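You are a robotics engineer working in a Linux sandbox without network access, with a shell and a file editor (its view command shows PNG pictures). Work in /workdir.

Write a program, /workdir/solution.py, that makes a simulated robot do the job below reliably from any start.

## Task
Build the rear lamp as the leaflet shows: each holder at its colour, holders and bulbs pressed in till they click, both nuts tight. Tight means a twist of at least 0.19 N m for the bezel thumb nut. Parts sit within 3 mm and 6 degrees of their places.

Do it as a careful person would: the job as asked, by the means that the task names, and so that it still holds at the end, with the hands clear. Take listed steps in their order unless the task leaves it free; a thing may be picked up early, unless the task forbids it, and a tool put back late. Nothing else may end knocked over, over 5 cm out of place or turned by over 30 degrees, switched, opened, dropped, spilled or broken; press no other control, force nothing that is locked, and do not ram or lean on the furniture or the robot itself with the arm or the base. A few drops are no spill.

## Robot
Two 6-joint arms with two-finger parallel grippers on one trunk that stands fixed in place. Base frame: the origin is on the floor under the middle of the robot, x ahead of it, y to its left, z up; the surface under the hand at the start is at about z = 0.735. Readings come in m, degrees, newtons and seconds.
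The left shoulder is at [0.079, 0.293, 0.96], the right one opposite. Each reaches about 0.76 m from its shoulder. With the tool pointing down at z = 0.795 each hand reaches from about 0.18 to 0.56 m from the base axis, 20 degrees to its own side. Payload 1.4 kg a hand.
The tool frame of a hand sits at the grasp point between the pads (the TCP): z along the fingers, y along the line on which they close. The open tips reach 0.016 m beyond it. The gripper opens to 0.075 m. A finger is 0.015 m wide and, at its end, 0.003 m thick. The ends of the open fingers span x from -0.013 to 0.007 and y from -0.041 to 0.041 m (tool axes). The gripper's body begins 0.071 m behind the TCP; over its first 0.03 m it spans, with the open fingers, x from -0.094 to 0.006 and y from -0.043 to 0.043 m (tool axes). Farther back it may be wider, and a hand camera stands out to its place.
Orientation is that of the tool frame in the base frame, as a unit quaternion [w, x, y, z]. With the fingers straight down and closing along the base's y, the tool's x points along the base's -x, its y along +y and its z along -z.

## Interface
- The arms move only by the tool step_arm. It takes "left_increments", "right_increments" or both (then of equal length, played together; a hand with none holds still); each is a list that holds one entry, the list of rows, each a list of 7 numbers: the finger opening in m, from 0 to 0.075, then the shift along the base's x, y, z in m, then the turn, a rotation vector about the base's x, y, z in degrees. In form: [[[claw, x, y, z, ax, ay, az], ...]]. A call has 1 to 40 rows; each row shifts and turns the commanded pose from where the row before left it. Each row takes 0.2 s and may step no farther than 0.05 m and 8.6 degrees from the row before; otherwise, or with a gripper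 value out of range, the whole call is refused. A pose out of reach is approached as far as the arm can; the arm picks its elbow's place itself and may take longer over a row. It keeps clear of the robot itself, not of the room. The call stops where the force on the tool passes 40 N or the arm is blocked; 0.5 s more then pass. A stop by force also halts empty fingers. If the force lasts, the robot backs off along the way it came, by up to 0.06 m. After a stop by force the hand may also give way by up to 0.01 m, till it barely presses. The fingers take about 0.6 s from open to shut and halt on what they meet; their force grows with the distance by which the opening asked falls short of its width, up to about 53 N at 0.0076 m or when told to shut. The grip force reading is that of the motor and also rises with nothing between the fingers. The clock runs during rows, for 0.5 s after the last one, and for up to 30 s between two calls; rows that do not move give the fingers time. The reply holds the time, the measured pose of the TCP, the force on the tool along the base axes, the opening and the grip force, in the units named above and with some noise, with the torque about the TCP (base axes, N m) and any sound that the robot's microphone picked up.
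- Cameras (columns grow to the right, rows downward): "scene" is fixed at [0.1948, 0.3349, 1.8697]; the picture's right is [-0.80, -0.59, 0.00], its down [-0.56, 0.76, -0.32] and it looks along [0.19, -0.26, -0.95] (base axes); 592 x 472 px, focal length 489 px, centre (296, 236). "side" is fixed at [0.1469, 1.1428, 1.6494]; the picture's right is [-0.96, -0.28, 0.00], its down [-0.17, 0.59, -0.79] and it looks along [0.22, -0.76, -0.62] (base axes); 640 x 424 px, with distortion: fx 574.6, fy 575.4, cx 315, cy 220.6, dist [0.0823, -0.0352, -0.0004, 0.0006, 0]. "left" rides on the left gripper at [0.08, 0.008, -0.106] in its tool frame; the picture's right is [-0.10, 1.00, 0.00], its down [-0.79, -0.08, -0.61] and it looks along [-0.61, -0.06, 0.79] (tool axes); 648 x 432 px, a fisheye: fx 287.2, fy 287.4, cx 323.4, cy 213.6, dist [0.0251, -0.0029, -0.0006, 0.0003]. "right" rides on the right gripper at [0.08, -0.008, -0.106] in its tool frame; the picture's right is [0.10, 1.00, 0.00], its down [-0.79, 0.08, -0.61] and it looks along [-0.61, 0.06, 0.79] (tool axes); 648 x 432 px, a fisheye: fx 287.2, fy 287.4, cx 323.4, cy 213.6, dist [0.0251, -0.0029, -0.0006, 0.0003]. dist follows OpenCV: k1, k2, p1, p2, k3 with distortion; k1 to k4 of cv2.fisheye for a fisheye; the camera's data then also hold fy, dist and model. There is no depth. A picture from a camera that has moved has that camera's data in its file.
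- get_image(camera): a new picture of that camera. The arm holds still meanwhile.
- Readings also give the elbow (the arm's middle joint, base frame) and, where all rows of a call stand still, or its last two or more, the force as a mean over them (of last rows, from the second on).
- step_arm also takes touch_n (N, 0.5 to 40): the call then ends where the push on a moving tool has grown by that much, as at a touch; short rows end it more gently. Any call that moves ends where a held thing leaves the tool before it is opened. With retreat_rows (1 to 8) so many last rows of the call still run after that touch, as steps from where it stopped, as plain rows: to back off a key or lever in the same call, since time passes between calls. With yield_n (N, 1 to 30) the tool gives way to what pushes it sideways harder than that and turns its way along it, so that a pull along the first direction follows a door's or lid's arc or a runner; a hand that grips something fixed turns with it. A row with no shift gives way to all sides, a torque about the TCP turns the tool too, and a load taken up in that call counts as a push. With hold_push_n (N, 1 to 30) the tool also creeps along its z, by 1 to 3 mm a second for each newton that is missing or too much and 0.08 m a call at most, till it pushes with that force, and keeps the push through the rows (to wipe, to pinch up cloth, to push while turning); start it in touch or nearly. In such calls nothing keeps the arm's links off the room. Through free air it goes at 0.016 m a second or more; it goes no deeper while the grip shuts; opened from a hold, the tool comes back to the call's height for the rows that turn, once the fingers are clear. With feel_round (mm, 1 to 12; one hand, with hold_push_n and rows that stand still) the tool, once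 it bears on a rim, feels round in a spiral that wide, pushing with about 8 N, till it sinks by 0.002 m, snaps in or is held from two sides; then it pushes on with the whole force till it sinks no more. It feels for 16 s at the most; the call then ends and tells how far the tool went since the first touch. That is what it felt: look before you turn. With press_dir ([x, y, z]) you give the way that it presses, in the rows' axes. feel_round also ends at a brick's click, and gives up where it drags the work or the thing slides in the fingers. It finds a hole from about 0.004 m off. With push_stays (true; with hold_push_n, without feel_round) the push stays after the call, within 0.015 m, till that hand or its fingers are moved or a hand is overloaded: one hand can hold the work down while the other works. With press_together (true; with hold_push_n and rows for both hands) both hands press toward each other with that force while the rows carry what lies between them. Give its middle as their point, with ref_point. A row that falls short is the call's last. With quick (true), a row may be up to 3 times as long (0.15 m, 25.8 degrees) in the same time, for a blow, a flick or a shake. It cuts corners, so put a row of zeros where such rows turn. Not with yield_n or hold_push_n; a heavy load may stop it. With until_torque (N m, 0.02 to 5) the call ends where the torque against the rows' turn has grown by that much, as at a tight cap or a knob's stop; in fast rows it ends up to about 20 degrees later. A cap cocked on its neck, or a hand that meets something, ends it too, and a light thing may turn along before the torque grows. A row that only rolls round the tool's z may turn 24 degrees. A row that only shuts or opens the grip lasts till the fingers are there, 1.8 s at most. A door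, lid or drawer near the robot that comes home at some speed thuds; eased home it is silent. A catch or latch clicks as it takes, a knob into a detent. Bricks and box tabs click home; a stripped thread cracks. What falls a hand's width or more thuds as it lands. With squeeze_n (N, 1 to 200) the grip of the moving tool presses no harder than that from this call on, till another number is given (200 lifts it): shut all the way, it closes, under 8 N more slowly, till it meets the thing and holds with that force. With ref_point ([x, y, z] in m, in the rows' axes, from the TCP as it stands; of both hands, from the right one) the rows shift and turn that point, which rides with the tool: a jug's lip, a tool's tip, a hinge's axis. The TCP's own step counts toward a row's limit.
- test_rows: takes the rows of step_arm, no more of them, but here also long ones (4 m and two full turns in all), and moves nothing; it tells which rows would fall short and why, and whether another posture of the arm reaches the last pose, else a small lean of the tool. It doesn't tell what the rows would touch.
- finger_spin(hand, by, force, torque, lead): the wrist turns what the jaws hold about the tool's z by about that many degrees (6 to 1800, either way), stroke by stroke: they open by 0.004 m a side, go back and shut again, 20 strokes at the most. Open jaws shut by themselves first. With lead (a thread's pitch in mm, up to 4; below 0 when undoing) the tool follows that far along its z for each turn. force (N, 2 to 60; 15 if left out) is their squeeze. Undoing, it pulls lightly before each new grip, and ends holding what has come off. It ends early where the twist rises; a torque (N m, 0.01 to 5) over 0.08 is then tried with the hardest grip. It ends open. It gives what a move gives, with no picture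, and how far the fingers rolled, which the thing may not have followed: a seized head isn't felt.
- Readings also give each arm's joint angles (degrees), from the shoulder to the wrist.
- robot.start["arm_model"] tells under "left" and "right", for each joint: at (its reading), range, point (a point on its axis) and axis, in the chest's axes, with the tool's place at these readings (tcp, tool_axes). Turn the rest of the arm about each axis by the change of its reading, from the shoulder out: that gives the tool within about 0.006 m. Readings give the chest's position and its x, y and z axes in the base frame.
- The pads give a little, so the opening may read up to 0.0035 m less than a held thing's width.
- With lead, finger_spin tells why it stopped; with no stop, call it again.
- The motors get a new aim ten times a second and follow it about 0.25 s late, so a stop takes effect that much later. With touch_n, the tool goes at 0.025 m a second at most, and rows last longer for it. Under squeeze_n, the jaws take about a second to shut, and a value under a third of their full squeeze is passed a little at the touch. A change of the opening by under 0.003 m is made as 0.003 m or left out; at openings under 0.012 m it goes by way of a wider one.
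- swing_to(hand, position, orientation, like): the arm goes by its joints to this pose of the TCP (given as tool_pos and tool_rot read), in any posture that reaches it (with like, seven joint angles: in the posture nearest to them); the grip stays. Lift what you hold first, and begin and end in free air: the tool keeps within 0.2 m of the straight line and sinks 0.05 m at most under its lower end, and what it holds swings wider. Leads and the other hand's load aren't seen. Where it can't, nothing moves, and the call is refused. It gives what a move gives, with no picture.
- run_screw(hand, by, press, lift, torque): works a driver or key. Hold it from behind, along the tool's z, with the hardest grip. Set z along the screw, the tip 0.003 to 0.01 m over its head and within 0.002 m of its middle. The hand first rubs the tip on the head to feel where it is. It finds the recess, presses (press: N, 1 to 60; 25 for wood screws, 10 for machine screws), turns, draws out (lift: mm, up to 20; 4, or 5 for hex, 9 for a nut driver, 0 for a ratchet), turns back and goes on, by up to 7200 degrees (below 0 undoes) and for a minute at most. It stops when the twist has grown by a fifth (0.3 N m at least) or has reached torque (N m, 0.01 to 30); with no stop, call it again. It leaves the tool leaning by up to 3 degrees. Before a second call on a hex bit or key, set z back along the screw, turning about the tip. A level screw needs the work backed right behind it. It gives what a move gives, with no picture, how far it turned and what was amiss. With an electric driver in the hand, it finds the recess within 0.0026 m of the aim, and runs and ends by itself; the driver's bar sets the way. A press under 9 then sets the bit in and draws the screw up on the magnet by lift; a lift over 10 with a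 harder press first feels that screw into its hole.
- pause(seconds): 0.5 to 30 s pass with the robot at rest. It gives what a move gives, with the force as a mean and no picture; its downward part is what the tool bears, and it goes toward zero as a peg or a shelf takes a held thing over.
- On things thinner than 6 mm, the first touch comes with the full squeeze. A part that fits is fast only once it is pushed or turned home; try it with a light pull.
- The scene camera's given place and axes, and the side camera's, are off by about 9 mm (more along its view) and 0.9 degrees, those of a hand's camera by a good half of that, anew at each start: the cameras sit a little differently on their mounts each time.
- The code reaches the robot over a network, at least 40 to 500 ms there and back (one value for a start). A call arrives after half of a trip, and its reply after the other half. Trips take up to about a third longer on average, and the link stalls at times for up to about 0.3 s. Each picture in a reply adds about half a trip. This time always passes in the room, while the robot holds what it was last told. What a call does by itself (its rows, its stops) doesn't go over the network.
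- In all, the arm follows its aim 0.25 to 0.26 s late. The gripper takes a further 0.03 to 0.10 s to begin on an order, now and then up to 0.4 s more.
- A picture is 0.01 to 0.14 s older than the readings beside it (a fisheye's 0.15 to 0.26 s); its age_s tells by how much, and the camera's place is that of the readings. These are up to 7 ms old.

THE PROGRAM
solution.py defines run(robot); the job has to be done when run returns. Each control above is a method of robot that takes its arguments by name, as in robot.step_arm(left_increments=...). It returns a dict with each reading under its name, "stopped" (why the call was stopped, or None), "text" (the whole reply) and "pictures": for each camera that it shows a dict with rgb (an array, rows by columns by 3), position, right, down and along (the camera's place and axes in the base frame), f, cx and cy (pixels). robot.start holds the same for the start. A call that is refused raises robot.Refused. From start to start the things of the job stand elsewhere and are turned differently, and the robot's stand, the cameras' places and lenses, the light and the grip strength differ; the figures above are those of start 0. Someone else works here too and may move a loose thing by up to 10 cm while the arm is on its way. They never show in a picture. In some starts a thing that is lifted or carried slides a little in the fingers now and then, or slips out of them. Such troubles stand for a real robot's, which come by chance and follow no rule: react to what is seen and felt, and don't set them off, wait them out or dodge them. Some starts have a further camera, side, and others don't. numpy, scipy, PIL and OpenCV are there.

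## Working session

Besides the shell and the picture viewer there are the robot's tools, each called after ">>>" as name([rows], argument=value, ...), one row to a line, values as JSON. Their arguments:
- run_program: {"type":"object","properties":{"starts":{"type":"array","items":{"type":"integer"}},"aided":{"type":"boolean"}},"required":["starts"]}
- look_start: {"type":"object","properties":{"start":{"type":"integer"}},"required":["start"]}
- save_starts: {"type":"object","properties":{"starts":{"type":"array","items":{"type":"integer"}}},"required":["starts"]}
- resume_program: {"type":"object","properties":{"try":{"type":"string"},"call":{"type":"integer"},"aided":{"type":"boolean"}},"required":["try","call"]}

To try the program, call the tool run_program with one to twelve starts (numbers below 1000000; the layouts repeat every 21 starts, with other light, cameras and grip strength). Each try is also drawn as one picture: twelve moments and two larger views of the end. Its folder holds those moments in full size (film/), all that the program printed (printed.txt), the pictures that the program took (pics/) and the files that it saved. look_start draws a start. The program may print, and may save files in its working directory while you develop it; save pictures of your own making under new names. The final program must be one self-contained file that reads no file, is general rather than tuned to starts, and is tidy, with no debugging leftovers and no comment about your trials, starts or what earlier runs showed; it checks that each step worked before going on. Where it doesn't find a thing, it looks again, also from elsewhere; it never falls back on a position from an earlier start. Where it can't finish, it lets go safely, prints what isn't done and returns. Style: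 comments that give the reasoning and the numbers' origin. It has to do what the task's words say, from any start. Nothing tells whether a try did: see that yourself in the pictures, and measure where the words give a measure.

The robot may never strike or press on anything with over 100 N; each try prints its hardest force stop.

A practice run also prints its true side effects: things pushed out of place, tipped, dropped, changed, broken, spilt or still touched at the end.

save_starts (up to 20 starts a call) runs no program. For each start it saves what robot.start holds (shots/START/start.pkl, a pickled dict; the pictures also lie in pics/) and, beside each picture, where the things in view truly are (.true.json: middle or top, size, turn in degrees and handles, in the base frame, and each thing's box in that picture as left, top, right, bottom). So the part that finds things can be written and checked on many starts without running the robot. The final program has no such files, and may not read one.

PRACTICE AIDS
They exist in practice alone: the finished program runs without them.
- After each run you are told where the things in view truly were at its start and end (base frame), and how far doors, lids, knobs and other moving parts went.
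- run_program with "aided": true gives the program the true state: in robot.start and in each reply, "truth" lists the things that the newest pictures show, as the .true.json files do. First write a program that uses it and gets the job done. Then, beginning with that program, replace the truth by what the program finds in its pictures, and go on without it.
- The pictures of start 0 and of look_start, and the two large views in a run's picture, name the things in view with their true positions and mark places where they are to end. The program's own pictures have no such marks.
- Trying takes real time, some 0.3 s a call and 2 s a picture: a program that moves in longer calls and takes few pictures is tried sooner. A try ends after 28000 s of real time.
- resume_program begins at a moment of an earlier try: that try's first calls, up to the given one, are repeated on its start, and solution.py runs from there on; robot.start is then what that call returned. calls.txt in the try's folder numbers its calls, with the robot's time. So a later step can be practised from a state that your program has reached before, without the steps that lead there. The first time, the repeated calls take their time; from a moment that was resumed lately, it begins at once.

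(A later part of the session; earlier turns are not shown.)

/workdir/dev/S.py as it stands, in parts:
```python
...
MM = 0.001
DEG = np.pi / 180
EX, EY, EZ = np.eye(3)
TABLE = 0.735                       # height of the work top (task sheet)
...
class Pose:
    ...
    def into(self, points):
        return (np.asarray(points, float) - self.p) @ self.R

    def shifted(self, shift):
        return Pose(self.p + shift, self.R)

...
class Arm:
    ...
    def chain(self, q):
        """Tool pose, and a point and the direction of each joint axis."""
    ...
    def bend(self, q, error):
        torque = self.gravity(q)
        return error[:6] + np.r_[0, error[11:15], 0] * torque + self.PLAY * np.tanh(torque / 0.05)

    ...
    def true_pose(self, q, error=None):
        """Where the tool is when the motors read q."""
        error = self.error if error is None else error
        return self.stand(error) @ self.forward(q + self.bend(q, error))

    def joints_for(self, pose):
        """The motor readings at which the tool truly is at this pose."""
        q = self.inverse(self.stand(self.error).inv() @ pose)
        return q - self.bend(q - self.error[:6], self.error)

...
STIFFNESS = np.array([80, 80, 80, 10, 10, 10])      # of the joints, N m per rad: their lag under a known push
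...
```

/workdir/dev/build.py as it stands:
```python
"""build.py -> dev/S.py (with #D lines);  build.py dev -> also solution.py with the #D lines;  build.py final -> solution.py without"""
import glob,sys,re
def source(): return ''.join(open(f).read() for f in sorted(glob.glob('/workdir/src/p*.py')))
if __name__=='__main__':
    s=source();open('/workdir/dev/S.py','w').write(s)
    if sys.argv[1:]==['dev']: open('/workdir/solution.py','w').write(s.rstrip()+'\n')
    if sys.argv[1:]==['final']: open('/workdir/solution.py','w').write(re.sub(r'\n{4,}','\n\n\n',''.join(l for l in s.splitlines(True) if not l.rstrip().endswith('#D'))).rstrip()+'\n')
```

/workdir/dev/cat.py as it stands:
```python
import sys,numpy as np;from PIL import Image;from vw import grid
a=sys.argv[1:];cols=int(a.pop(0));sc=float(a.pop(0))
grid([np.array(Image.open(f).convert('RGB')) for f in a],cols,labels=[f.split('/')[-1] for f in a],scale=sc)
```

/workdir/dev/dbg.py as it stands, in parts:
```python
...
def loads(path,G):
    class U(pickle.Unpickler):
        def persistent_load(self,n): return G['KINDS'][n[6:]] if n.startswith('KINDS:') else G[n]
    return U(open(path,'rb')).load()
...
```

```bash
cd /workdir; sed -n '/^\[307\] checkpoint/,/^\[347\]/p;/^\[386\] TROUBLE/,/^\[412\]/p;/^\[478\] purpose/,/^\[520\]/p' runs/023_start1/out.txt | cut -c1-190; cd dev; python3 cat.py 4 0.6 ../runs/023_start1/dbg/03[12]*_sight.jpg ../runs/023_start1/dbg/049*_sight.jpg
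```

```text
[307] checkpoint 1 ('holder', 'red') -34 t=533.5
[315]   found red holder [ 397.64 -299.6   746.28] tilt 90.14 merit 0.89 [ 0.73 -0.63 -0.12]
[315] grip right cost 6.18 tilt 30.14 opening 33.80
[317]    lowered 42 [ 0.42 -0.38  0.88  0.05  0.23  0.08] lag [ 0.08  0.33  0.41 -0.63 -0.1  -0.35]
[318] sight q [ 16.99  51.06  85.89  63.44 -21.73  43.61] 0.93 77 drift [ 0.06  0.07 -0.27  0.02 -0.01 -0.  ] moved in tool [ 0.34  0.13 -0.26  0.13  0.47 -0.08]
[319]    lowered 22 [-1.99 -0.6  -1.23 -0.11  0.27 -0.13] lag [ 0.09  0.24  0.09 -0.56 -0.12 -0.22]
[320] sight q [ 17.27  54.01  86.59  60.34 -22.08  43.04] 0.93 73 drift [-0.12 -0.54  0.08  0.   -0.   -0.  ] moved in tool [-1.16  0.35 -0.84  0.03  0.34 -0.06]
[325]    hover 0 [ 0.53  0.38 -0.13]
[327]    lowered 0 [-0.62 -0.44  4.44  0.07  0.37 -0.06] lag [ 0.1   0.89  0.35 -1.12  0.15  0.05]
[328]    lowered 0 [-0.51 -0.54  4.44 -0.17  0.48 -0.16] lag [ 0.18  1.14  0.81 -2.38  0.14  0.14]
[328] TROUBLE the hand has met something on its way down
[337]   found red holder [ 397.75 -299.46  746.23] tilt 90.13 merit 0.87 [ 0.01 -0.91  0.15]
[337] grip right cost 6.20 tilt 30.13 opening 33.80
[339]    lowered 42 [ 0.38 -1.02  1.84  0.05 -0.1  -0.14] lag [ 0.36  0.41  0.44 -0.34 -0.15 -0.28]
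[340] sight q [ 16.98  50.75  86.12  63.32 -21.77  43.43] 0.94 77 drift [ 0.07 -0.12 -0.21  0.02 -0.01 -0.02] moved in tool [-0.09  0.04 -0.17  0.39  0.49 -0.47]
[341]    lowered 22 [-1.04  0.15 -2.68 -0.36  0.34  0.09] lag [ 0.21 -0.19  0.57 -0.37  0.05 -0.12]
[342] sight q [ 17.73  54.27  86.52  60.22 -22.39  43.31] 0.89 77 drift [ 0.2  -0.01 -0.13  0.02 -0.01  0.01] moved in tool [ 0.78  0.09  0.56 -0.13  0.46  0.29]
[344]    hover 1 [-0.13 -0.1   1.15]
[346]    lowered 0 [ 0.32  0.37  5.04 -0.11  0.07  0.16] lag [-0.06  0.53  0.52 -1.46  0.48 -0.28]
[347]    lowered 0 [ 0.12 -0.04  4.34 -0.14  0.01 -0.09] lag [-0.07  1.01  0.66 -2.2   0.57 -0.13]
[386] TROUBLE the hand has met something on its way down
[395]   found red holder [ 397.62 -299.77  746.33] tilt 90.14 merit 0.88 [ 0.35 -0.79  0.15]
[395] grip right cost 6.15 tilt 30.14 opening 33.80
[397]    lowered 42 [ 0.04 -0.61 -0.17 -0.11  0.21  0.04] lag [ 0.25 -0.08  0.43 -0.23  0.   -0.53]
[398] sight q [ 16.97  51.07  86.16  63.15 -21.81  43.49] 0.94 77 drift [ 0.07 -0.22 -0.27  0.01 -0.01 -0.01] moved in tool [-0.44  0.43 -0.66  0.2   0.47 -0.31]
[399]    lowered 22 [ 0.62 -0.21 -0.1   0.05 -0.19 -0.02] lag [ 0.31 -0.03  0.4  -0.04  0.02 -0.57]
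[400] sight q [ 17.28  53.59  86.58  60.11 -22.05  43.39] 0.91 77 drift [ 0.   -0.04 -0.21  0.01 -0.   -0.  ] moved in tool [-0.11 -0.08  0.09  0.08  0.17 -0.03]
[405]    hover 0 [ 0.36 -0.38  0.48]
[407]    lowered 0 [ 1.2   0.58  3.07  0.02 -0.42  0.05] lag [ 0.3   0.5   0.32 -0.66  0.33 -0.38]
[408]    lowered 0 [ 1.2   0.38  2.87  0.02 -0.42  0.05] lag [ 0.26  1.02  0.24 -0.7   0.43 -0.35]
[410] shut 21.60 of 22.80 56.00 [ 1.59  0.08  2.68  0.09 -0.57 -0.15]
[412] in hand 0.83 [ 0.68 -0.02 -0.03  0.05  0.42 -0.08] TRUE d [ 5.5  2.3 -1. ] tilt 91 mine 91.7
[478] purpose lay
[480] in hand 0.75 [ 0.21 -0.07 -0.24 -0.08  0.26 -0.14] TRUE d [4.1 0.6 0. ] tilt 91 mine 90.4
[483]    lowered -1 [-1.16 -0.85  0.9  -0.15  0.33  0.03] lag [ 0.61  0.46 -0.34  0.19 -0.05 -1.1 ]
[493]   found blue holder [ 367.49 -302.1   746.3 ] tilt 89.96 merit 0.88 [-1.29 -1.07  0.05]
[493] grip right cost 4.89 tilt 39.96 opening 33.80
[495]    lowered 42 [-1.3  -0.28  0.1   0.02 -0.1  -0.28] lag [ 0.6  -0.23  0.81 -0.85  0.4  -1.07]
[496] sight q [-27.09  43.3  108.72  48.05  35.68 -59.77] 0.89 101 drift [ 0.08 -0.68  0.33 -0.07 -0.   -0.01] moved in tool [ 1.67 -0.06  1.72  0.14  1.24 -0.34]
[497]    lowered 22 [-1.39  0.15  0.84 -0.25  0.67 -0.38] lag [ 0.6   0.17  0.42 -0.95  0.75 -0.4 ]
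[498] sight q [-26.83  47.47 107.9   45.9   36.28 -59.55] 0.88 101 drift [-0.04 -0.43  0.21 -0.04  0.   -0.02] moved in tool [ 0.39  0.27  0.24  0.26  0.72 -0.36]
[499]    hover 2 [-0.09  0.66  1.37]
[501]    lowered 0 [0.94 0.37 7.18 0.54 0.28 0.19] lag [ 0.55  1.04  0.9  -3.03 -0.14 -0.76]
[502]    lowered 0 [ 1.24 -0.12  6.36  0.33 -0.01  0.07] lag [ 0.53  1.75  1.28 -4.38 -0.39 -0.97]
[502] TROUBLE the hand has met something on its way down
[511]   found blue holder [ 367.26 -301.78  746.42] tilt 89.94 merit 0.88 [-0.32 -2.17  0.72]
[511] grip right cost 4.82 tilt 39.94 opening 33.80
[513]    lowered 42 [-0.28 -1.35  0.79 -0.05 -0.29  0.06] lag [ 0.66 -0.12  0.99 -1.16  0.37 -1.36]
[514] sight q [-26.85  43.75 107.44  49.39  35.3  -58.54] 0.95 101 drift [-0.06 -0.64  0.33 -0.08  0.    0.02] moved in tool [ 1.23  0.61  1.61 -0.46  1.5   0.32]
[515]    lowered 22 [-1.21  1.97 -0.59 -0.06  0.67 -0.28] lag [ 0.42 -0.01  0.55 -0.95  0.5  -0.59]
[516] sight q [-26.68  47.92 107.81  45.81  36.67 -59.48] 0.87 101 drift [-0.02 -0.13  0.02 -0.02  0.    0.  ] moved in tool [ 0.02  0.23 -0.23  0.03  0.35 -0.12]
[517]    hover 2 [-0.1   0.58  1.49]
[519]    lowered 0 [ 1.75 -0.75  5.86  0.04  0.   -0.33] lag [ 0.32  1.04  0.93 -2.12  0.29 -0.51]
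[520]    lowered 0 [ 1.75 -0.46  5.56  0.04 -0.05 -0.18] lag [ 0.3   1.86  1.1  -2.95  0.16 -0.31]
```

View /workdir/tmp/m.png

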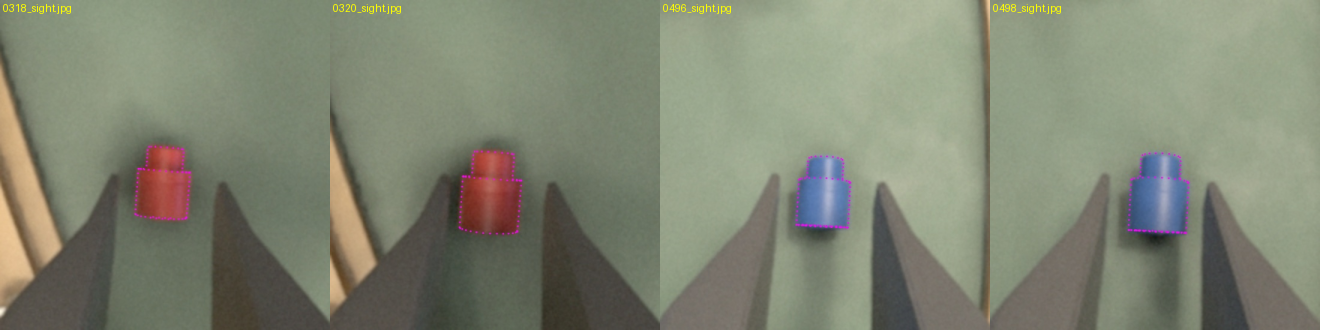

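```bash
cd /workdir; grep found runs/023_start1/out.txt | head -18 | cut -c1-90; cd dev; cat > x9.py <<'E'
from x1 import *
job=dbg.loads('/workdir/runs/023_start1/ck/454.pkl',vars(S));a=job.arms['right']
for q,lag,lag0,z in (([-26.83,47.47,107.9,45.9,36.28,-59.55],[0.53,1.75,1.28,-4.38,-0.39,-0.97],[0.5,0.2,0.45,-0.95,0.6,-0.5],16),([17.27,54.01,86.59,60.34,-22.08,43.04],[0.18,1.14,0.81,-2.38,0.14,0.14],[0.1,0.24,0.2,-0.56,-0.12,-0.22],17.5)):
    t=a.true_pose(np.array(q)*DEG).shifted(-EZ*z*MM);q=a.joints_for(t);T,P,A=a.chain(q+a.bend(q,a.error))
    tau=(np.array(lag)-lag0)*DEG*STIFFNESS
    # tau_j = A_j.((p-P_j) x -F ez); unknown F, F px, F py
    M=np.array([[A[j]@np.cross(T.p-P[j],-EZ),A[j]@np.cross(EX,-EZ),A[j]@np.cross(EY,-EZ)] for j in range(6)])
    w=1/STIFFNESS;x=np.linalg.lstsq(M*w[:,None],tau*w,rcond=None)[0];print('F',x[0],'rel',x[1:]/x[0]*1000,'res',(M@x-tau)*w/DEG,'tcp',t.p*1000,'R',t.R.round(2).tolist())
    p=np.r_[t.p[:2]+x[1:]/x[0],TABLE];print(p*1000,t.into(p)*1000)
E
python3 x9.py; ls ../runs/023_start1/film; grep -n "" ../runs/023_start1/calls.txt | sed -n 500,503p
```

```text
[161]   found red lens [578.61 313.82 762.5 ] tilt 0.23 merit 0.90
[161]   found red lens [579.12 540.6  762.56] tilt 0.37 merit 0.86
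[161]   found amber lens [579.31 465.27 762.4 ] tilt 0.09 merit 0.86
[161]   found clear lens [455.22 339.2  762.55] tilt 179.80 merit 0.50
[161]   found grey cup [473.87 439.94 756.89] tilt 0.16 merit 0.86
[161]   found grey cup [490.31 540.83 757.05] tilt 0.34 merit 0.84
[161]   found grey cup [727.69 324.75 747.83] tilt 0.02 merit 0.79
[161]   found white holder [ 477.33 -263.96  759.9 ] tilt 0.21 merit 0.98
[161]   found blue holder [ 425.4  -549.57  746.33] tilt 89.99 merit 0.90
[161]   found orange holder [ 509.38 -111.    746.3 ] tilt 90.10 merit 0.89
[161]   found red holder [ 396.91 -298.97  746.4 ] tilt 90.19 merit 0.89
[161]   found brass nut [ 624.71 -305.86  744.74] tilt 43.67 merit 0.71
[161]   found brass nut [ 581.6  -339.95  752.08] tilt 0.04 merit 0.71
[161]   found amber bulb [ 529.83 -263.94  766.91] tilt 0.05 merit 0.70
[161]   found clear bulb [ 556.7  -208.33  754.63] tilt 80.92 merit 0.65
[161]   found clear bulb [ 529.99 -415.63  766.78] tilt 0.05 merit 0.62
[161]   found clear bulb [ 529.62 -340.37  766.76] tilt 0.08 merit 0.58
[217]   found orange holder [ 509.47 -111.74  746.51] tilt 89.99 merit 0.92 [ 0.09 -0.74  
F 9.286737865098326 rel [ -10.87 -106.99] res [-0.03  0.42 -0.22  0.48 -0.29  0.88] tcp [ 365.83 -311.3   759.05] R [[0.01, 1.0, -0.0], [0.75, -0.01, 0.66], [0.66, -0.01, -0.75]]
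[ 354.96 -418.29  735.  ] [-96.58  -9.69 -52.16]
F 4.388002509429961 rel [21.75 83.21] res [-0.08  0.2  -0.2   0.21  0.2  -0.54] tcp [ 399.68 -290.42  756.9 ] R [[-0.33, -0.92, -0.2], [-0.79, 0.39, -0.47], [0.51, 0.0, -0.86]]
[ 421.44 -207.22  735.  ] [-84.31  12.4  -24.76]
00_0s.png
01_37s.png
02_60s.png
03_107s.png
04_161s.png
05_234s.png
06_316s.png
07_443s.png
08_613s.png
09_803s.png
10_901s.png
11_1038s.png
500:500 859.0 s step_arm
501:501 860.3 s step_arm
502:502 861.5 s step_arm
503:503 863.3 s step_arm
```

View /workdir/runs/023_start1/film.png

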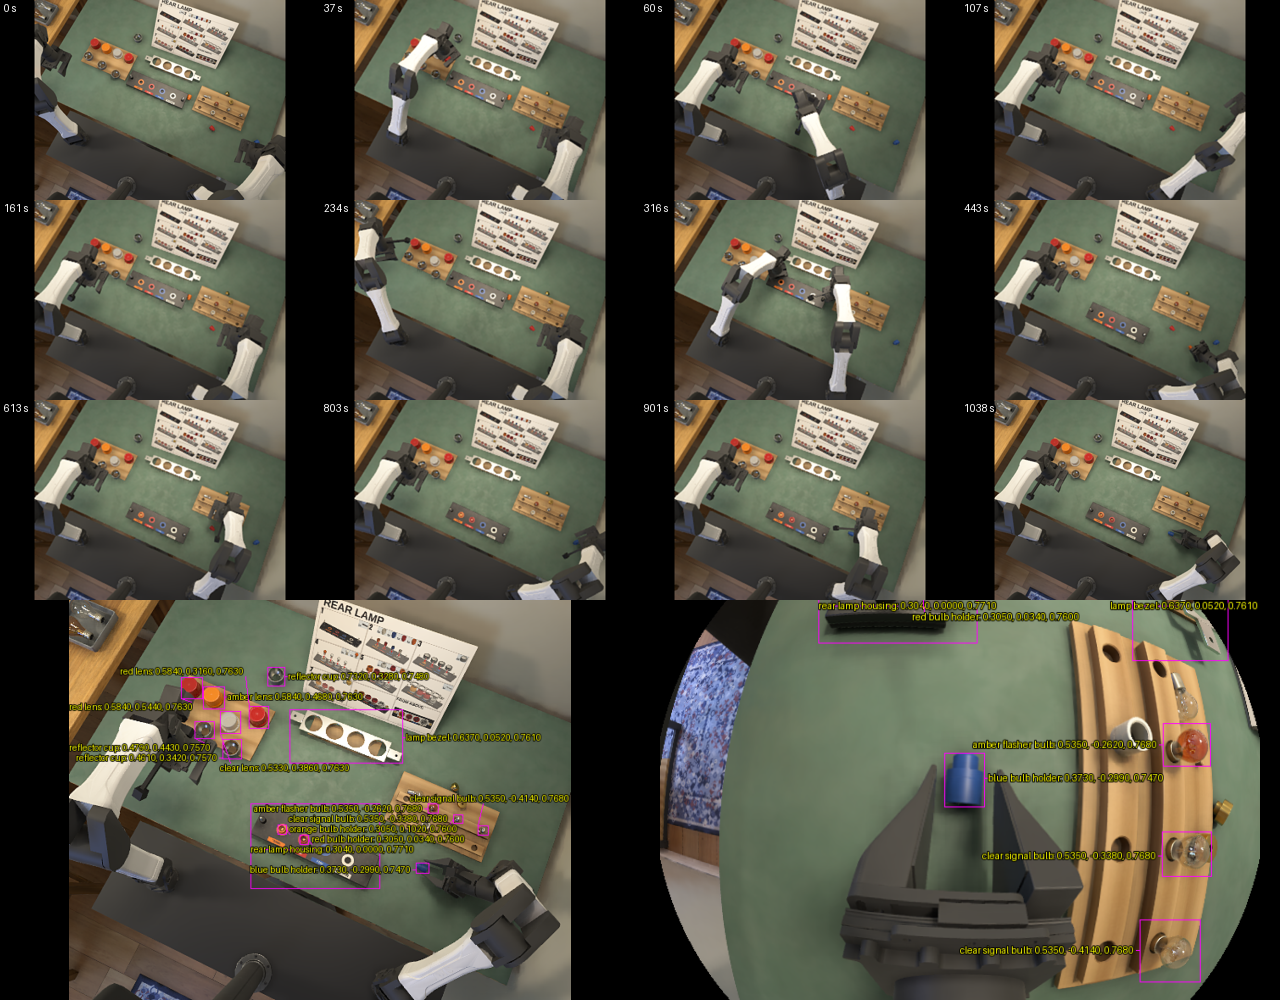

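```bash
cd /workdir && wc -l src/* && cat src/p1_arm.py
```

```text
   240 src/p1_arm.py
   229 src/p2_view.py
   266 src/p3_shape.py
   145 src/p4_parts.py
   115 src/p5_find.py
   288 src/p5b_parts.py
   135 src/p6_rig.py
   293 src/p7_plan.py
   168 src/p8_eyes.py
   468 src/p9_job.py
  2347 total
import cv2
import numpy as np
from scipy import ndimage
from scipy.spatial.transform import Rotation
import sys; sys.path.insert(0, "/workdir/dev"); import dbg; from dbg import log, snap, s6   #D

MM = 0.001
DEG = np.pi / 180
EX, EY, EZ = np.eye(3)
TABLE = 0.735                       # height of the work top (task sheet)
HANDS = ("left", "right")
SIDE = {"left": 1.0, "right": -1.0}


class Trouble(Exception):
    """A step did not work; the caller looks again and retries, or gives up."""


class NoWay(Trouble):
    """No clear way was found for a move, so nothing has moved."""


class Missing(Trouble):
    """A thing was not found anywhere on the table."""


# ----------------------------------------------------------------------------------------------
# Geometry
# ----------------------------------------------------------------------------------------------

def unit(v):
    v = np.asarray(v, float)
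    return v / (np.linalg.norm(v, axis=-1, keepdims=True) + 1e-12)


def turn(axis, angle):
    """Rotation matrices about the x (0), y (1) or z (2) axis, for an array of angles."""
    angle = np.asarray(angle, float)
    R = np.zeros(angle.shape + (3, 3))
    i, j = (axis + 1) % 3, (axis + 2) % 3
    R[..., axis, axis] = 1
    R[..., i, i] = R[..., j, j] = np.cos(angle)
    R[..., j, i] = np.sin(angle)
    R[..., i, j] = -np.sin(angle)
    return R


def expm(v):
    return Rotation.from_rotvec(v).as_matrix()


def logm(R):
    return Rotation.from_matrix(R).as_rotvec()


def swing(a, b):
    """The shortest rotation that takes direction a to direction b."""
    axis = np.cross(a, b)
    if np.linalg.norm(axis) < 1e-9:
        axis = np.cross(a, EX if abs(a[0]) < 0.9 else EY)
    return expm(unit(axis) * angle_between(a, b))


def angle_between(a, b):
    return np.arctan2(np.linalg.norm(np.cross(a, b), axis=-1), np.sum(np.multiply(a, b), -1))


def wrap(angle):
    return (angle + np.pi) % (2 * np.pi) - np.pi


class Pose:
    """A rigid frame, or an array of them: origin p and axes as the columns of R."""

    def __init__(self, p=(0, 0, 0), R=np.eye(3)):
        self.p, self.R = np.array(p, float), np.array(R, float)

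    def __matmul__(self, other):
        return Pose(self.p + (self.R @ other.p[..., None])[..., 0], self.R @ other.R)

    def __getitem__(self, index):
        return Pose(self.p[index], self.R[index])

    def inv(self):
        Rt = np.swapaxes(self.R, -1, -2)
        return Pose(-(Rt @ self.p[..., None])[..., 0], Rt)

    def out(self, points):
        """Points of this frame, in the outer frame."""
        points = np.asarray(points, float) @ np.swapaxes(self.R, -1, -2)
        return points + (self.p if self.p.ndim == 1 else self.p[:, None])

    def into(self, points):
        return (np.asarray(points, float) - self.p) @ self.R

    def shifted(self, shift):
        return Pose(self.p + shift, self.R)

    def nudged(self, step):
        """Shifted by step[:3] and turned about its origin by step[3:], in outer axes."""
        return Pose(self.p + step[:3], expm(step[3:]) @ self.R)

    def minus(self, other):
        return np.r_[self.p - other.p, logm(self.R @ other.R.T)]

    @property
    def axis(self):
        return self.R[..., 2]

    @property
    def yaw(self):
        return np.arctan2(self.R[..., 1, 0], self.R[..., 0, 0])


def flat(x, y, z, yaw=0.0):
    return Pose([x, y, z], turn(2, yaw))


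def grid(*axes):
    """Every combination of the given values, one to a row."""
    return np.stack(np.meshgrid(*axes, indexing="ij"), -1).reshape(-1, len(axes))


def span(half, step):
    n = int(round(half / step))
    return np.arange(-n, n + 1) * step


# ----------------------------------------------------------------------------------------------
# Arm: link lengths and ranges are those of robot.start["arm_model"], turned back to a square
# posture. Both arms use the same signs here: yaw, three pitches, side swing, roll.
# ----------------------------------------------------------------------------------------------

SHOULDER_OUT, UPPER, FORE, FORE_SET, WRIST, HAND, CRANK = 0.02, 0.264, 0.245, 0.06, 0.074, 0.1663, 0.044
FORE_LENGTH, FORE_BEND = np.hypot(FORE, FORE_SET), np.arctan2(FORE_SET, FORE)
JOINT_LOW = np.array([-148, -88, 22, -88, -88, -118]) * DEG    # elbow: stay 8 degrees off straight
JOINT_HIGH = np.array([148, 118, 175, 88, 88, 118]) * DEG
DOWN = np.diag([-1.0, 1.0, -1.0])


def lean(heading, tilt):
    """Tool axes with a level closing line. The camera faces `heading`; a positive tilt swings
    the fingers that way and the camera down."""
    return turn(2, heading) @ turn(1, -np.asarray(tilt, float)) @ DOWN


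class Arm:
    """Kinematics of one arm, and the map between what its motors read and where it truly is."""

    # Unknowns of the calibration: six joint zeros, shift and tilt of the shoulder, and the sag
    # of joints 2 to 5 (rad per N m of gravity torque).
    ERROR_MEAN = np.r_[0, 0.5, np.zeros(8), -1.0, 0.05, 0.04, 0.25, 0.27] * DEG
    ERROR_SD = np.r_[np.array([1, 1, 1, 3, 3, 2]) * DEG, [8 * MM] * 3, [0.7 * DEG] * 2,
                     np.array([0.04, 0.04, 0.2, 0.15]) * DEG]
    PLAY = np.array([0, 0, 0, 0.12, 0.12, 0]) * DEG     # gear play, taken up by the hand's weight

    def __init__(self, hand):
        self.hand = hand
        self.base = np.array([0.06, 0.3 * SIDE[hand], 0.96])
        self.error = self.ERROR_MEAN.copy()
        self.table_tint = np.zeros(2)           # the table's colour to this arm's camera

    def chain(self, q):
        """Tool pose, and a point and the direction of each joint axis."""
        q = np.asarray(q, float)
        R1 = turn(2, q[..., 0])
        R2 = R1 @ turn(1, q[..., 1])
        R3 = R2 @ turn(1, q[..., 2] - np.pi / 2)
        R4 = R3 @ turn(1, q[..., 3] - np.pi / 2)
        R5 = R4 @ turn(0, q[..., 4])
        R = R5 @ turn(2, q[..., 5]) @ DOWN
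        shoulder = self.base + R1[..., 0] * SHOULDER_OUT
        elbow = shoulder + R2[..., 2] * UPPER
        wrist = elbow + R3[..., 0] * FORE + R3[..., 2] * FORE_SET
        cross = wrist - R4[..., 2] * WRIST
        tcp = cross + R[..., 0] * CRANK + R[..., 2] * HAND
        points = np.stack([self.base + 0 * tcp, shoulder, elbow, wrist, cross, cross], -2)
        axes = np.stack([R1[..., 2], R1[..., 1], R1[..., 1], R1[..., 1], R4[..., 0], R5[..., 2]], -2)
        return Pose(tcp, R), points, axes

    def forward(self, q):
        return self.chain(q)[0]

    def inverse(self, pose):
        """Joint angles for a tool pose. The last two axes cross in the arm's upright plane,
        which gives the first joint; the rest is a plane two-link problem."""
        w = pose.p - pose.R[..., 0] * CRANK - pose.R[..., 2] * HAND - self.base
        yaw = np.arctan2(w[..., 1], w[..., 0])
        M = turn(2, -yaw) @ pose.R @ DOWN
        pitch = np.arctan2(M[..., 0, 2], M[..., 2, 2])
        r = np.hypot(w[..., 0], w[..., 1]) - SHOULDER_OUT + WRIST * np.sin(pitch)
        z = w[..., 2] + WRIST * np.cos(pitch)
        bend = np.arccos(np.clip((r * r + z * z - UPPER ** 2 - FORE_LENGTH ** 2) / (2 * UPPER * FORE_LENGTH), -1, 1))
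        lift = np.arctan2(r, z) - np.arctan2(FORE_LENGTH * np.sin(bend), UPPER + FORE_LENGTH * np.cos(bend))
        elbow = bend + FORE_BEND
        return np.stack([yaw, lift, elbow, pitch + np.pi - lift - elbow,
                         -np.arcsin(np.clip(M[..., 1, 2], -1, 1)), np.arctan2(M[..., 1, 0], M[..., 1, 1])], -1)

    def gravity(self, q):
        """Rough gravity torques (N m); only their shape matters, the calibration scales them."""
        tool, points, axes = self.chain(q)
        middles = [(points[..., j, :] + points[..., j + 1, :]) / 2 for j in (1, 2, 3)]
        middles += [points[..., 4, :] + tool.axis * 0.02, points[..., 4, :] + tool.axis * 0.09 + tool.R[..., 0] * 0.01]
        torque = np.zeros(np.shape(q))
        for link, (middle, kg) in enumerate(zip(middles, (1.2, 0.9, 0.45, 0.4, 0.55)), 1):
            moment = np.cross(middle[..., None, :] - points, -9.81 * kg * EZ)
            torque[..., :link + 1] += np.sum(moment * axes, -1)[..., :link + 1]
        return torque

    def bend(self, q, error):
        torque = self.gravity(q)
        return error[:6] + np.r_[0, error[11:15], 0] * torque + self.PLAY * np.tanh(torque / 0.05)

    def stand(self, error):
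        R = expm(np.r_[error[9:11], 0])
        return Pose(self.base + error[6:9] - R @ self.base, R)

    def true_pose(self, q, error=None):
        """Where the tool is when the motors read q."""
        error = self.error if error is None else error
        return self.stand(error) @ self.forward(q + self.bend(q, error))

    def joints_for(self, pose):
        """The motor readings at which the tool truly is at this pose."""
        q = self.inverse(self.stand(self.error).inv() @ pose)
        return q - self.bend(q - self.error[:6], self.error)

    def slack(self, pose):
        """Angle left to the nearest joint limit at this pose; negative when out of reach."""
        q = self.joints_for(pose)
        straight = q[..., 2] + self.error[2] < JOINT_LOW[2]
        return np.where(straight, -1.0, np.minimum(q - JOINT_LOW, JOINT_HIGH - q).min(-1))

    def bearing(self, point):
        return np.arctan2(point[..., 1] - self.base[1], point[..., 0] - self.base[0])

    def distance(self, point):
        return np.linalg.norm((point - self.base)[..., :2], axis=-1)
```

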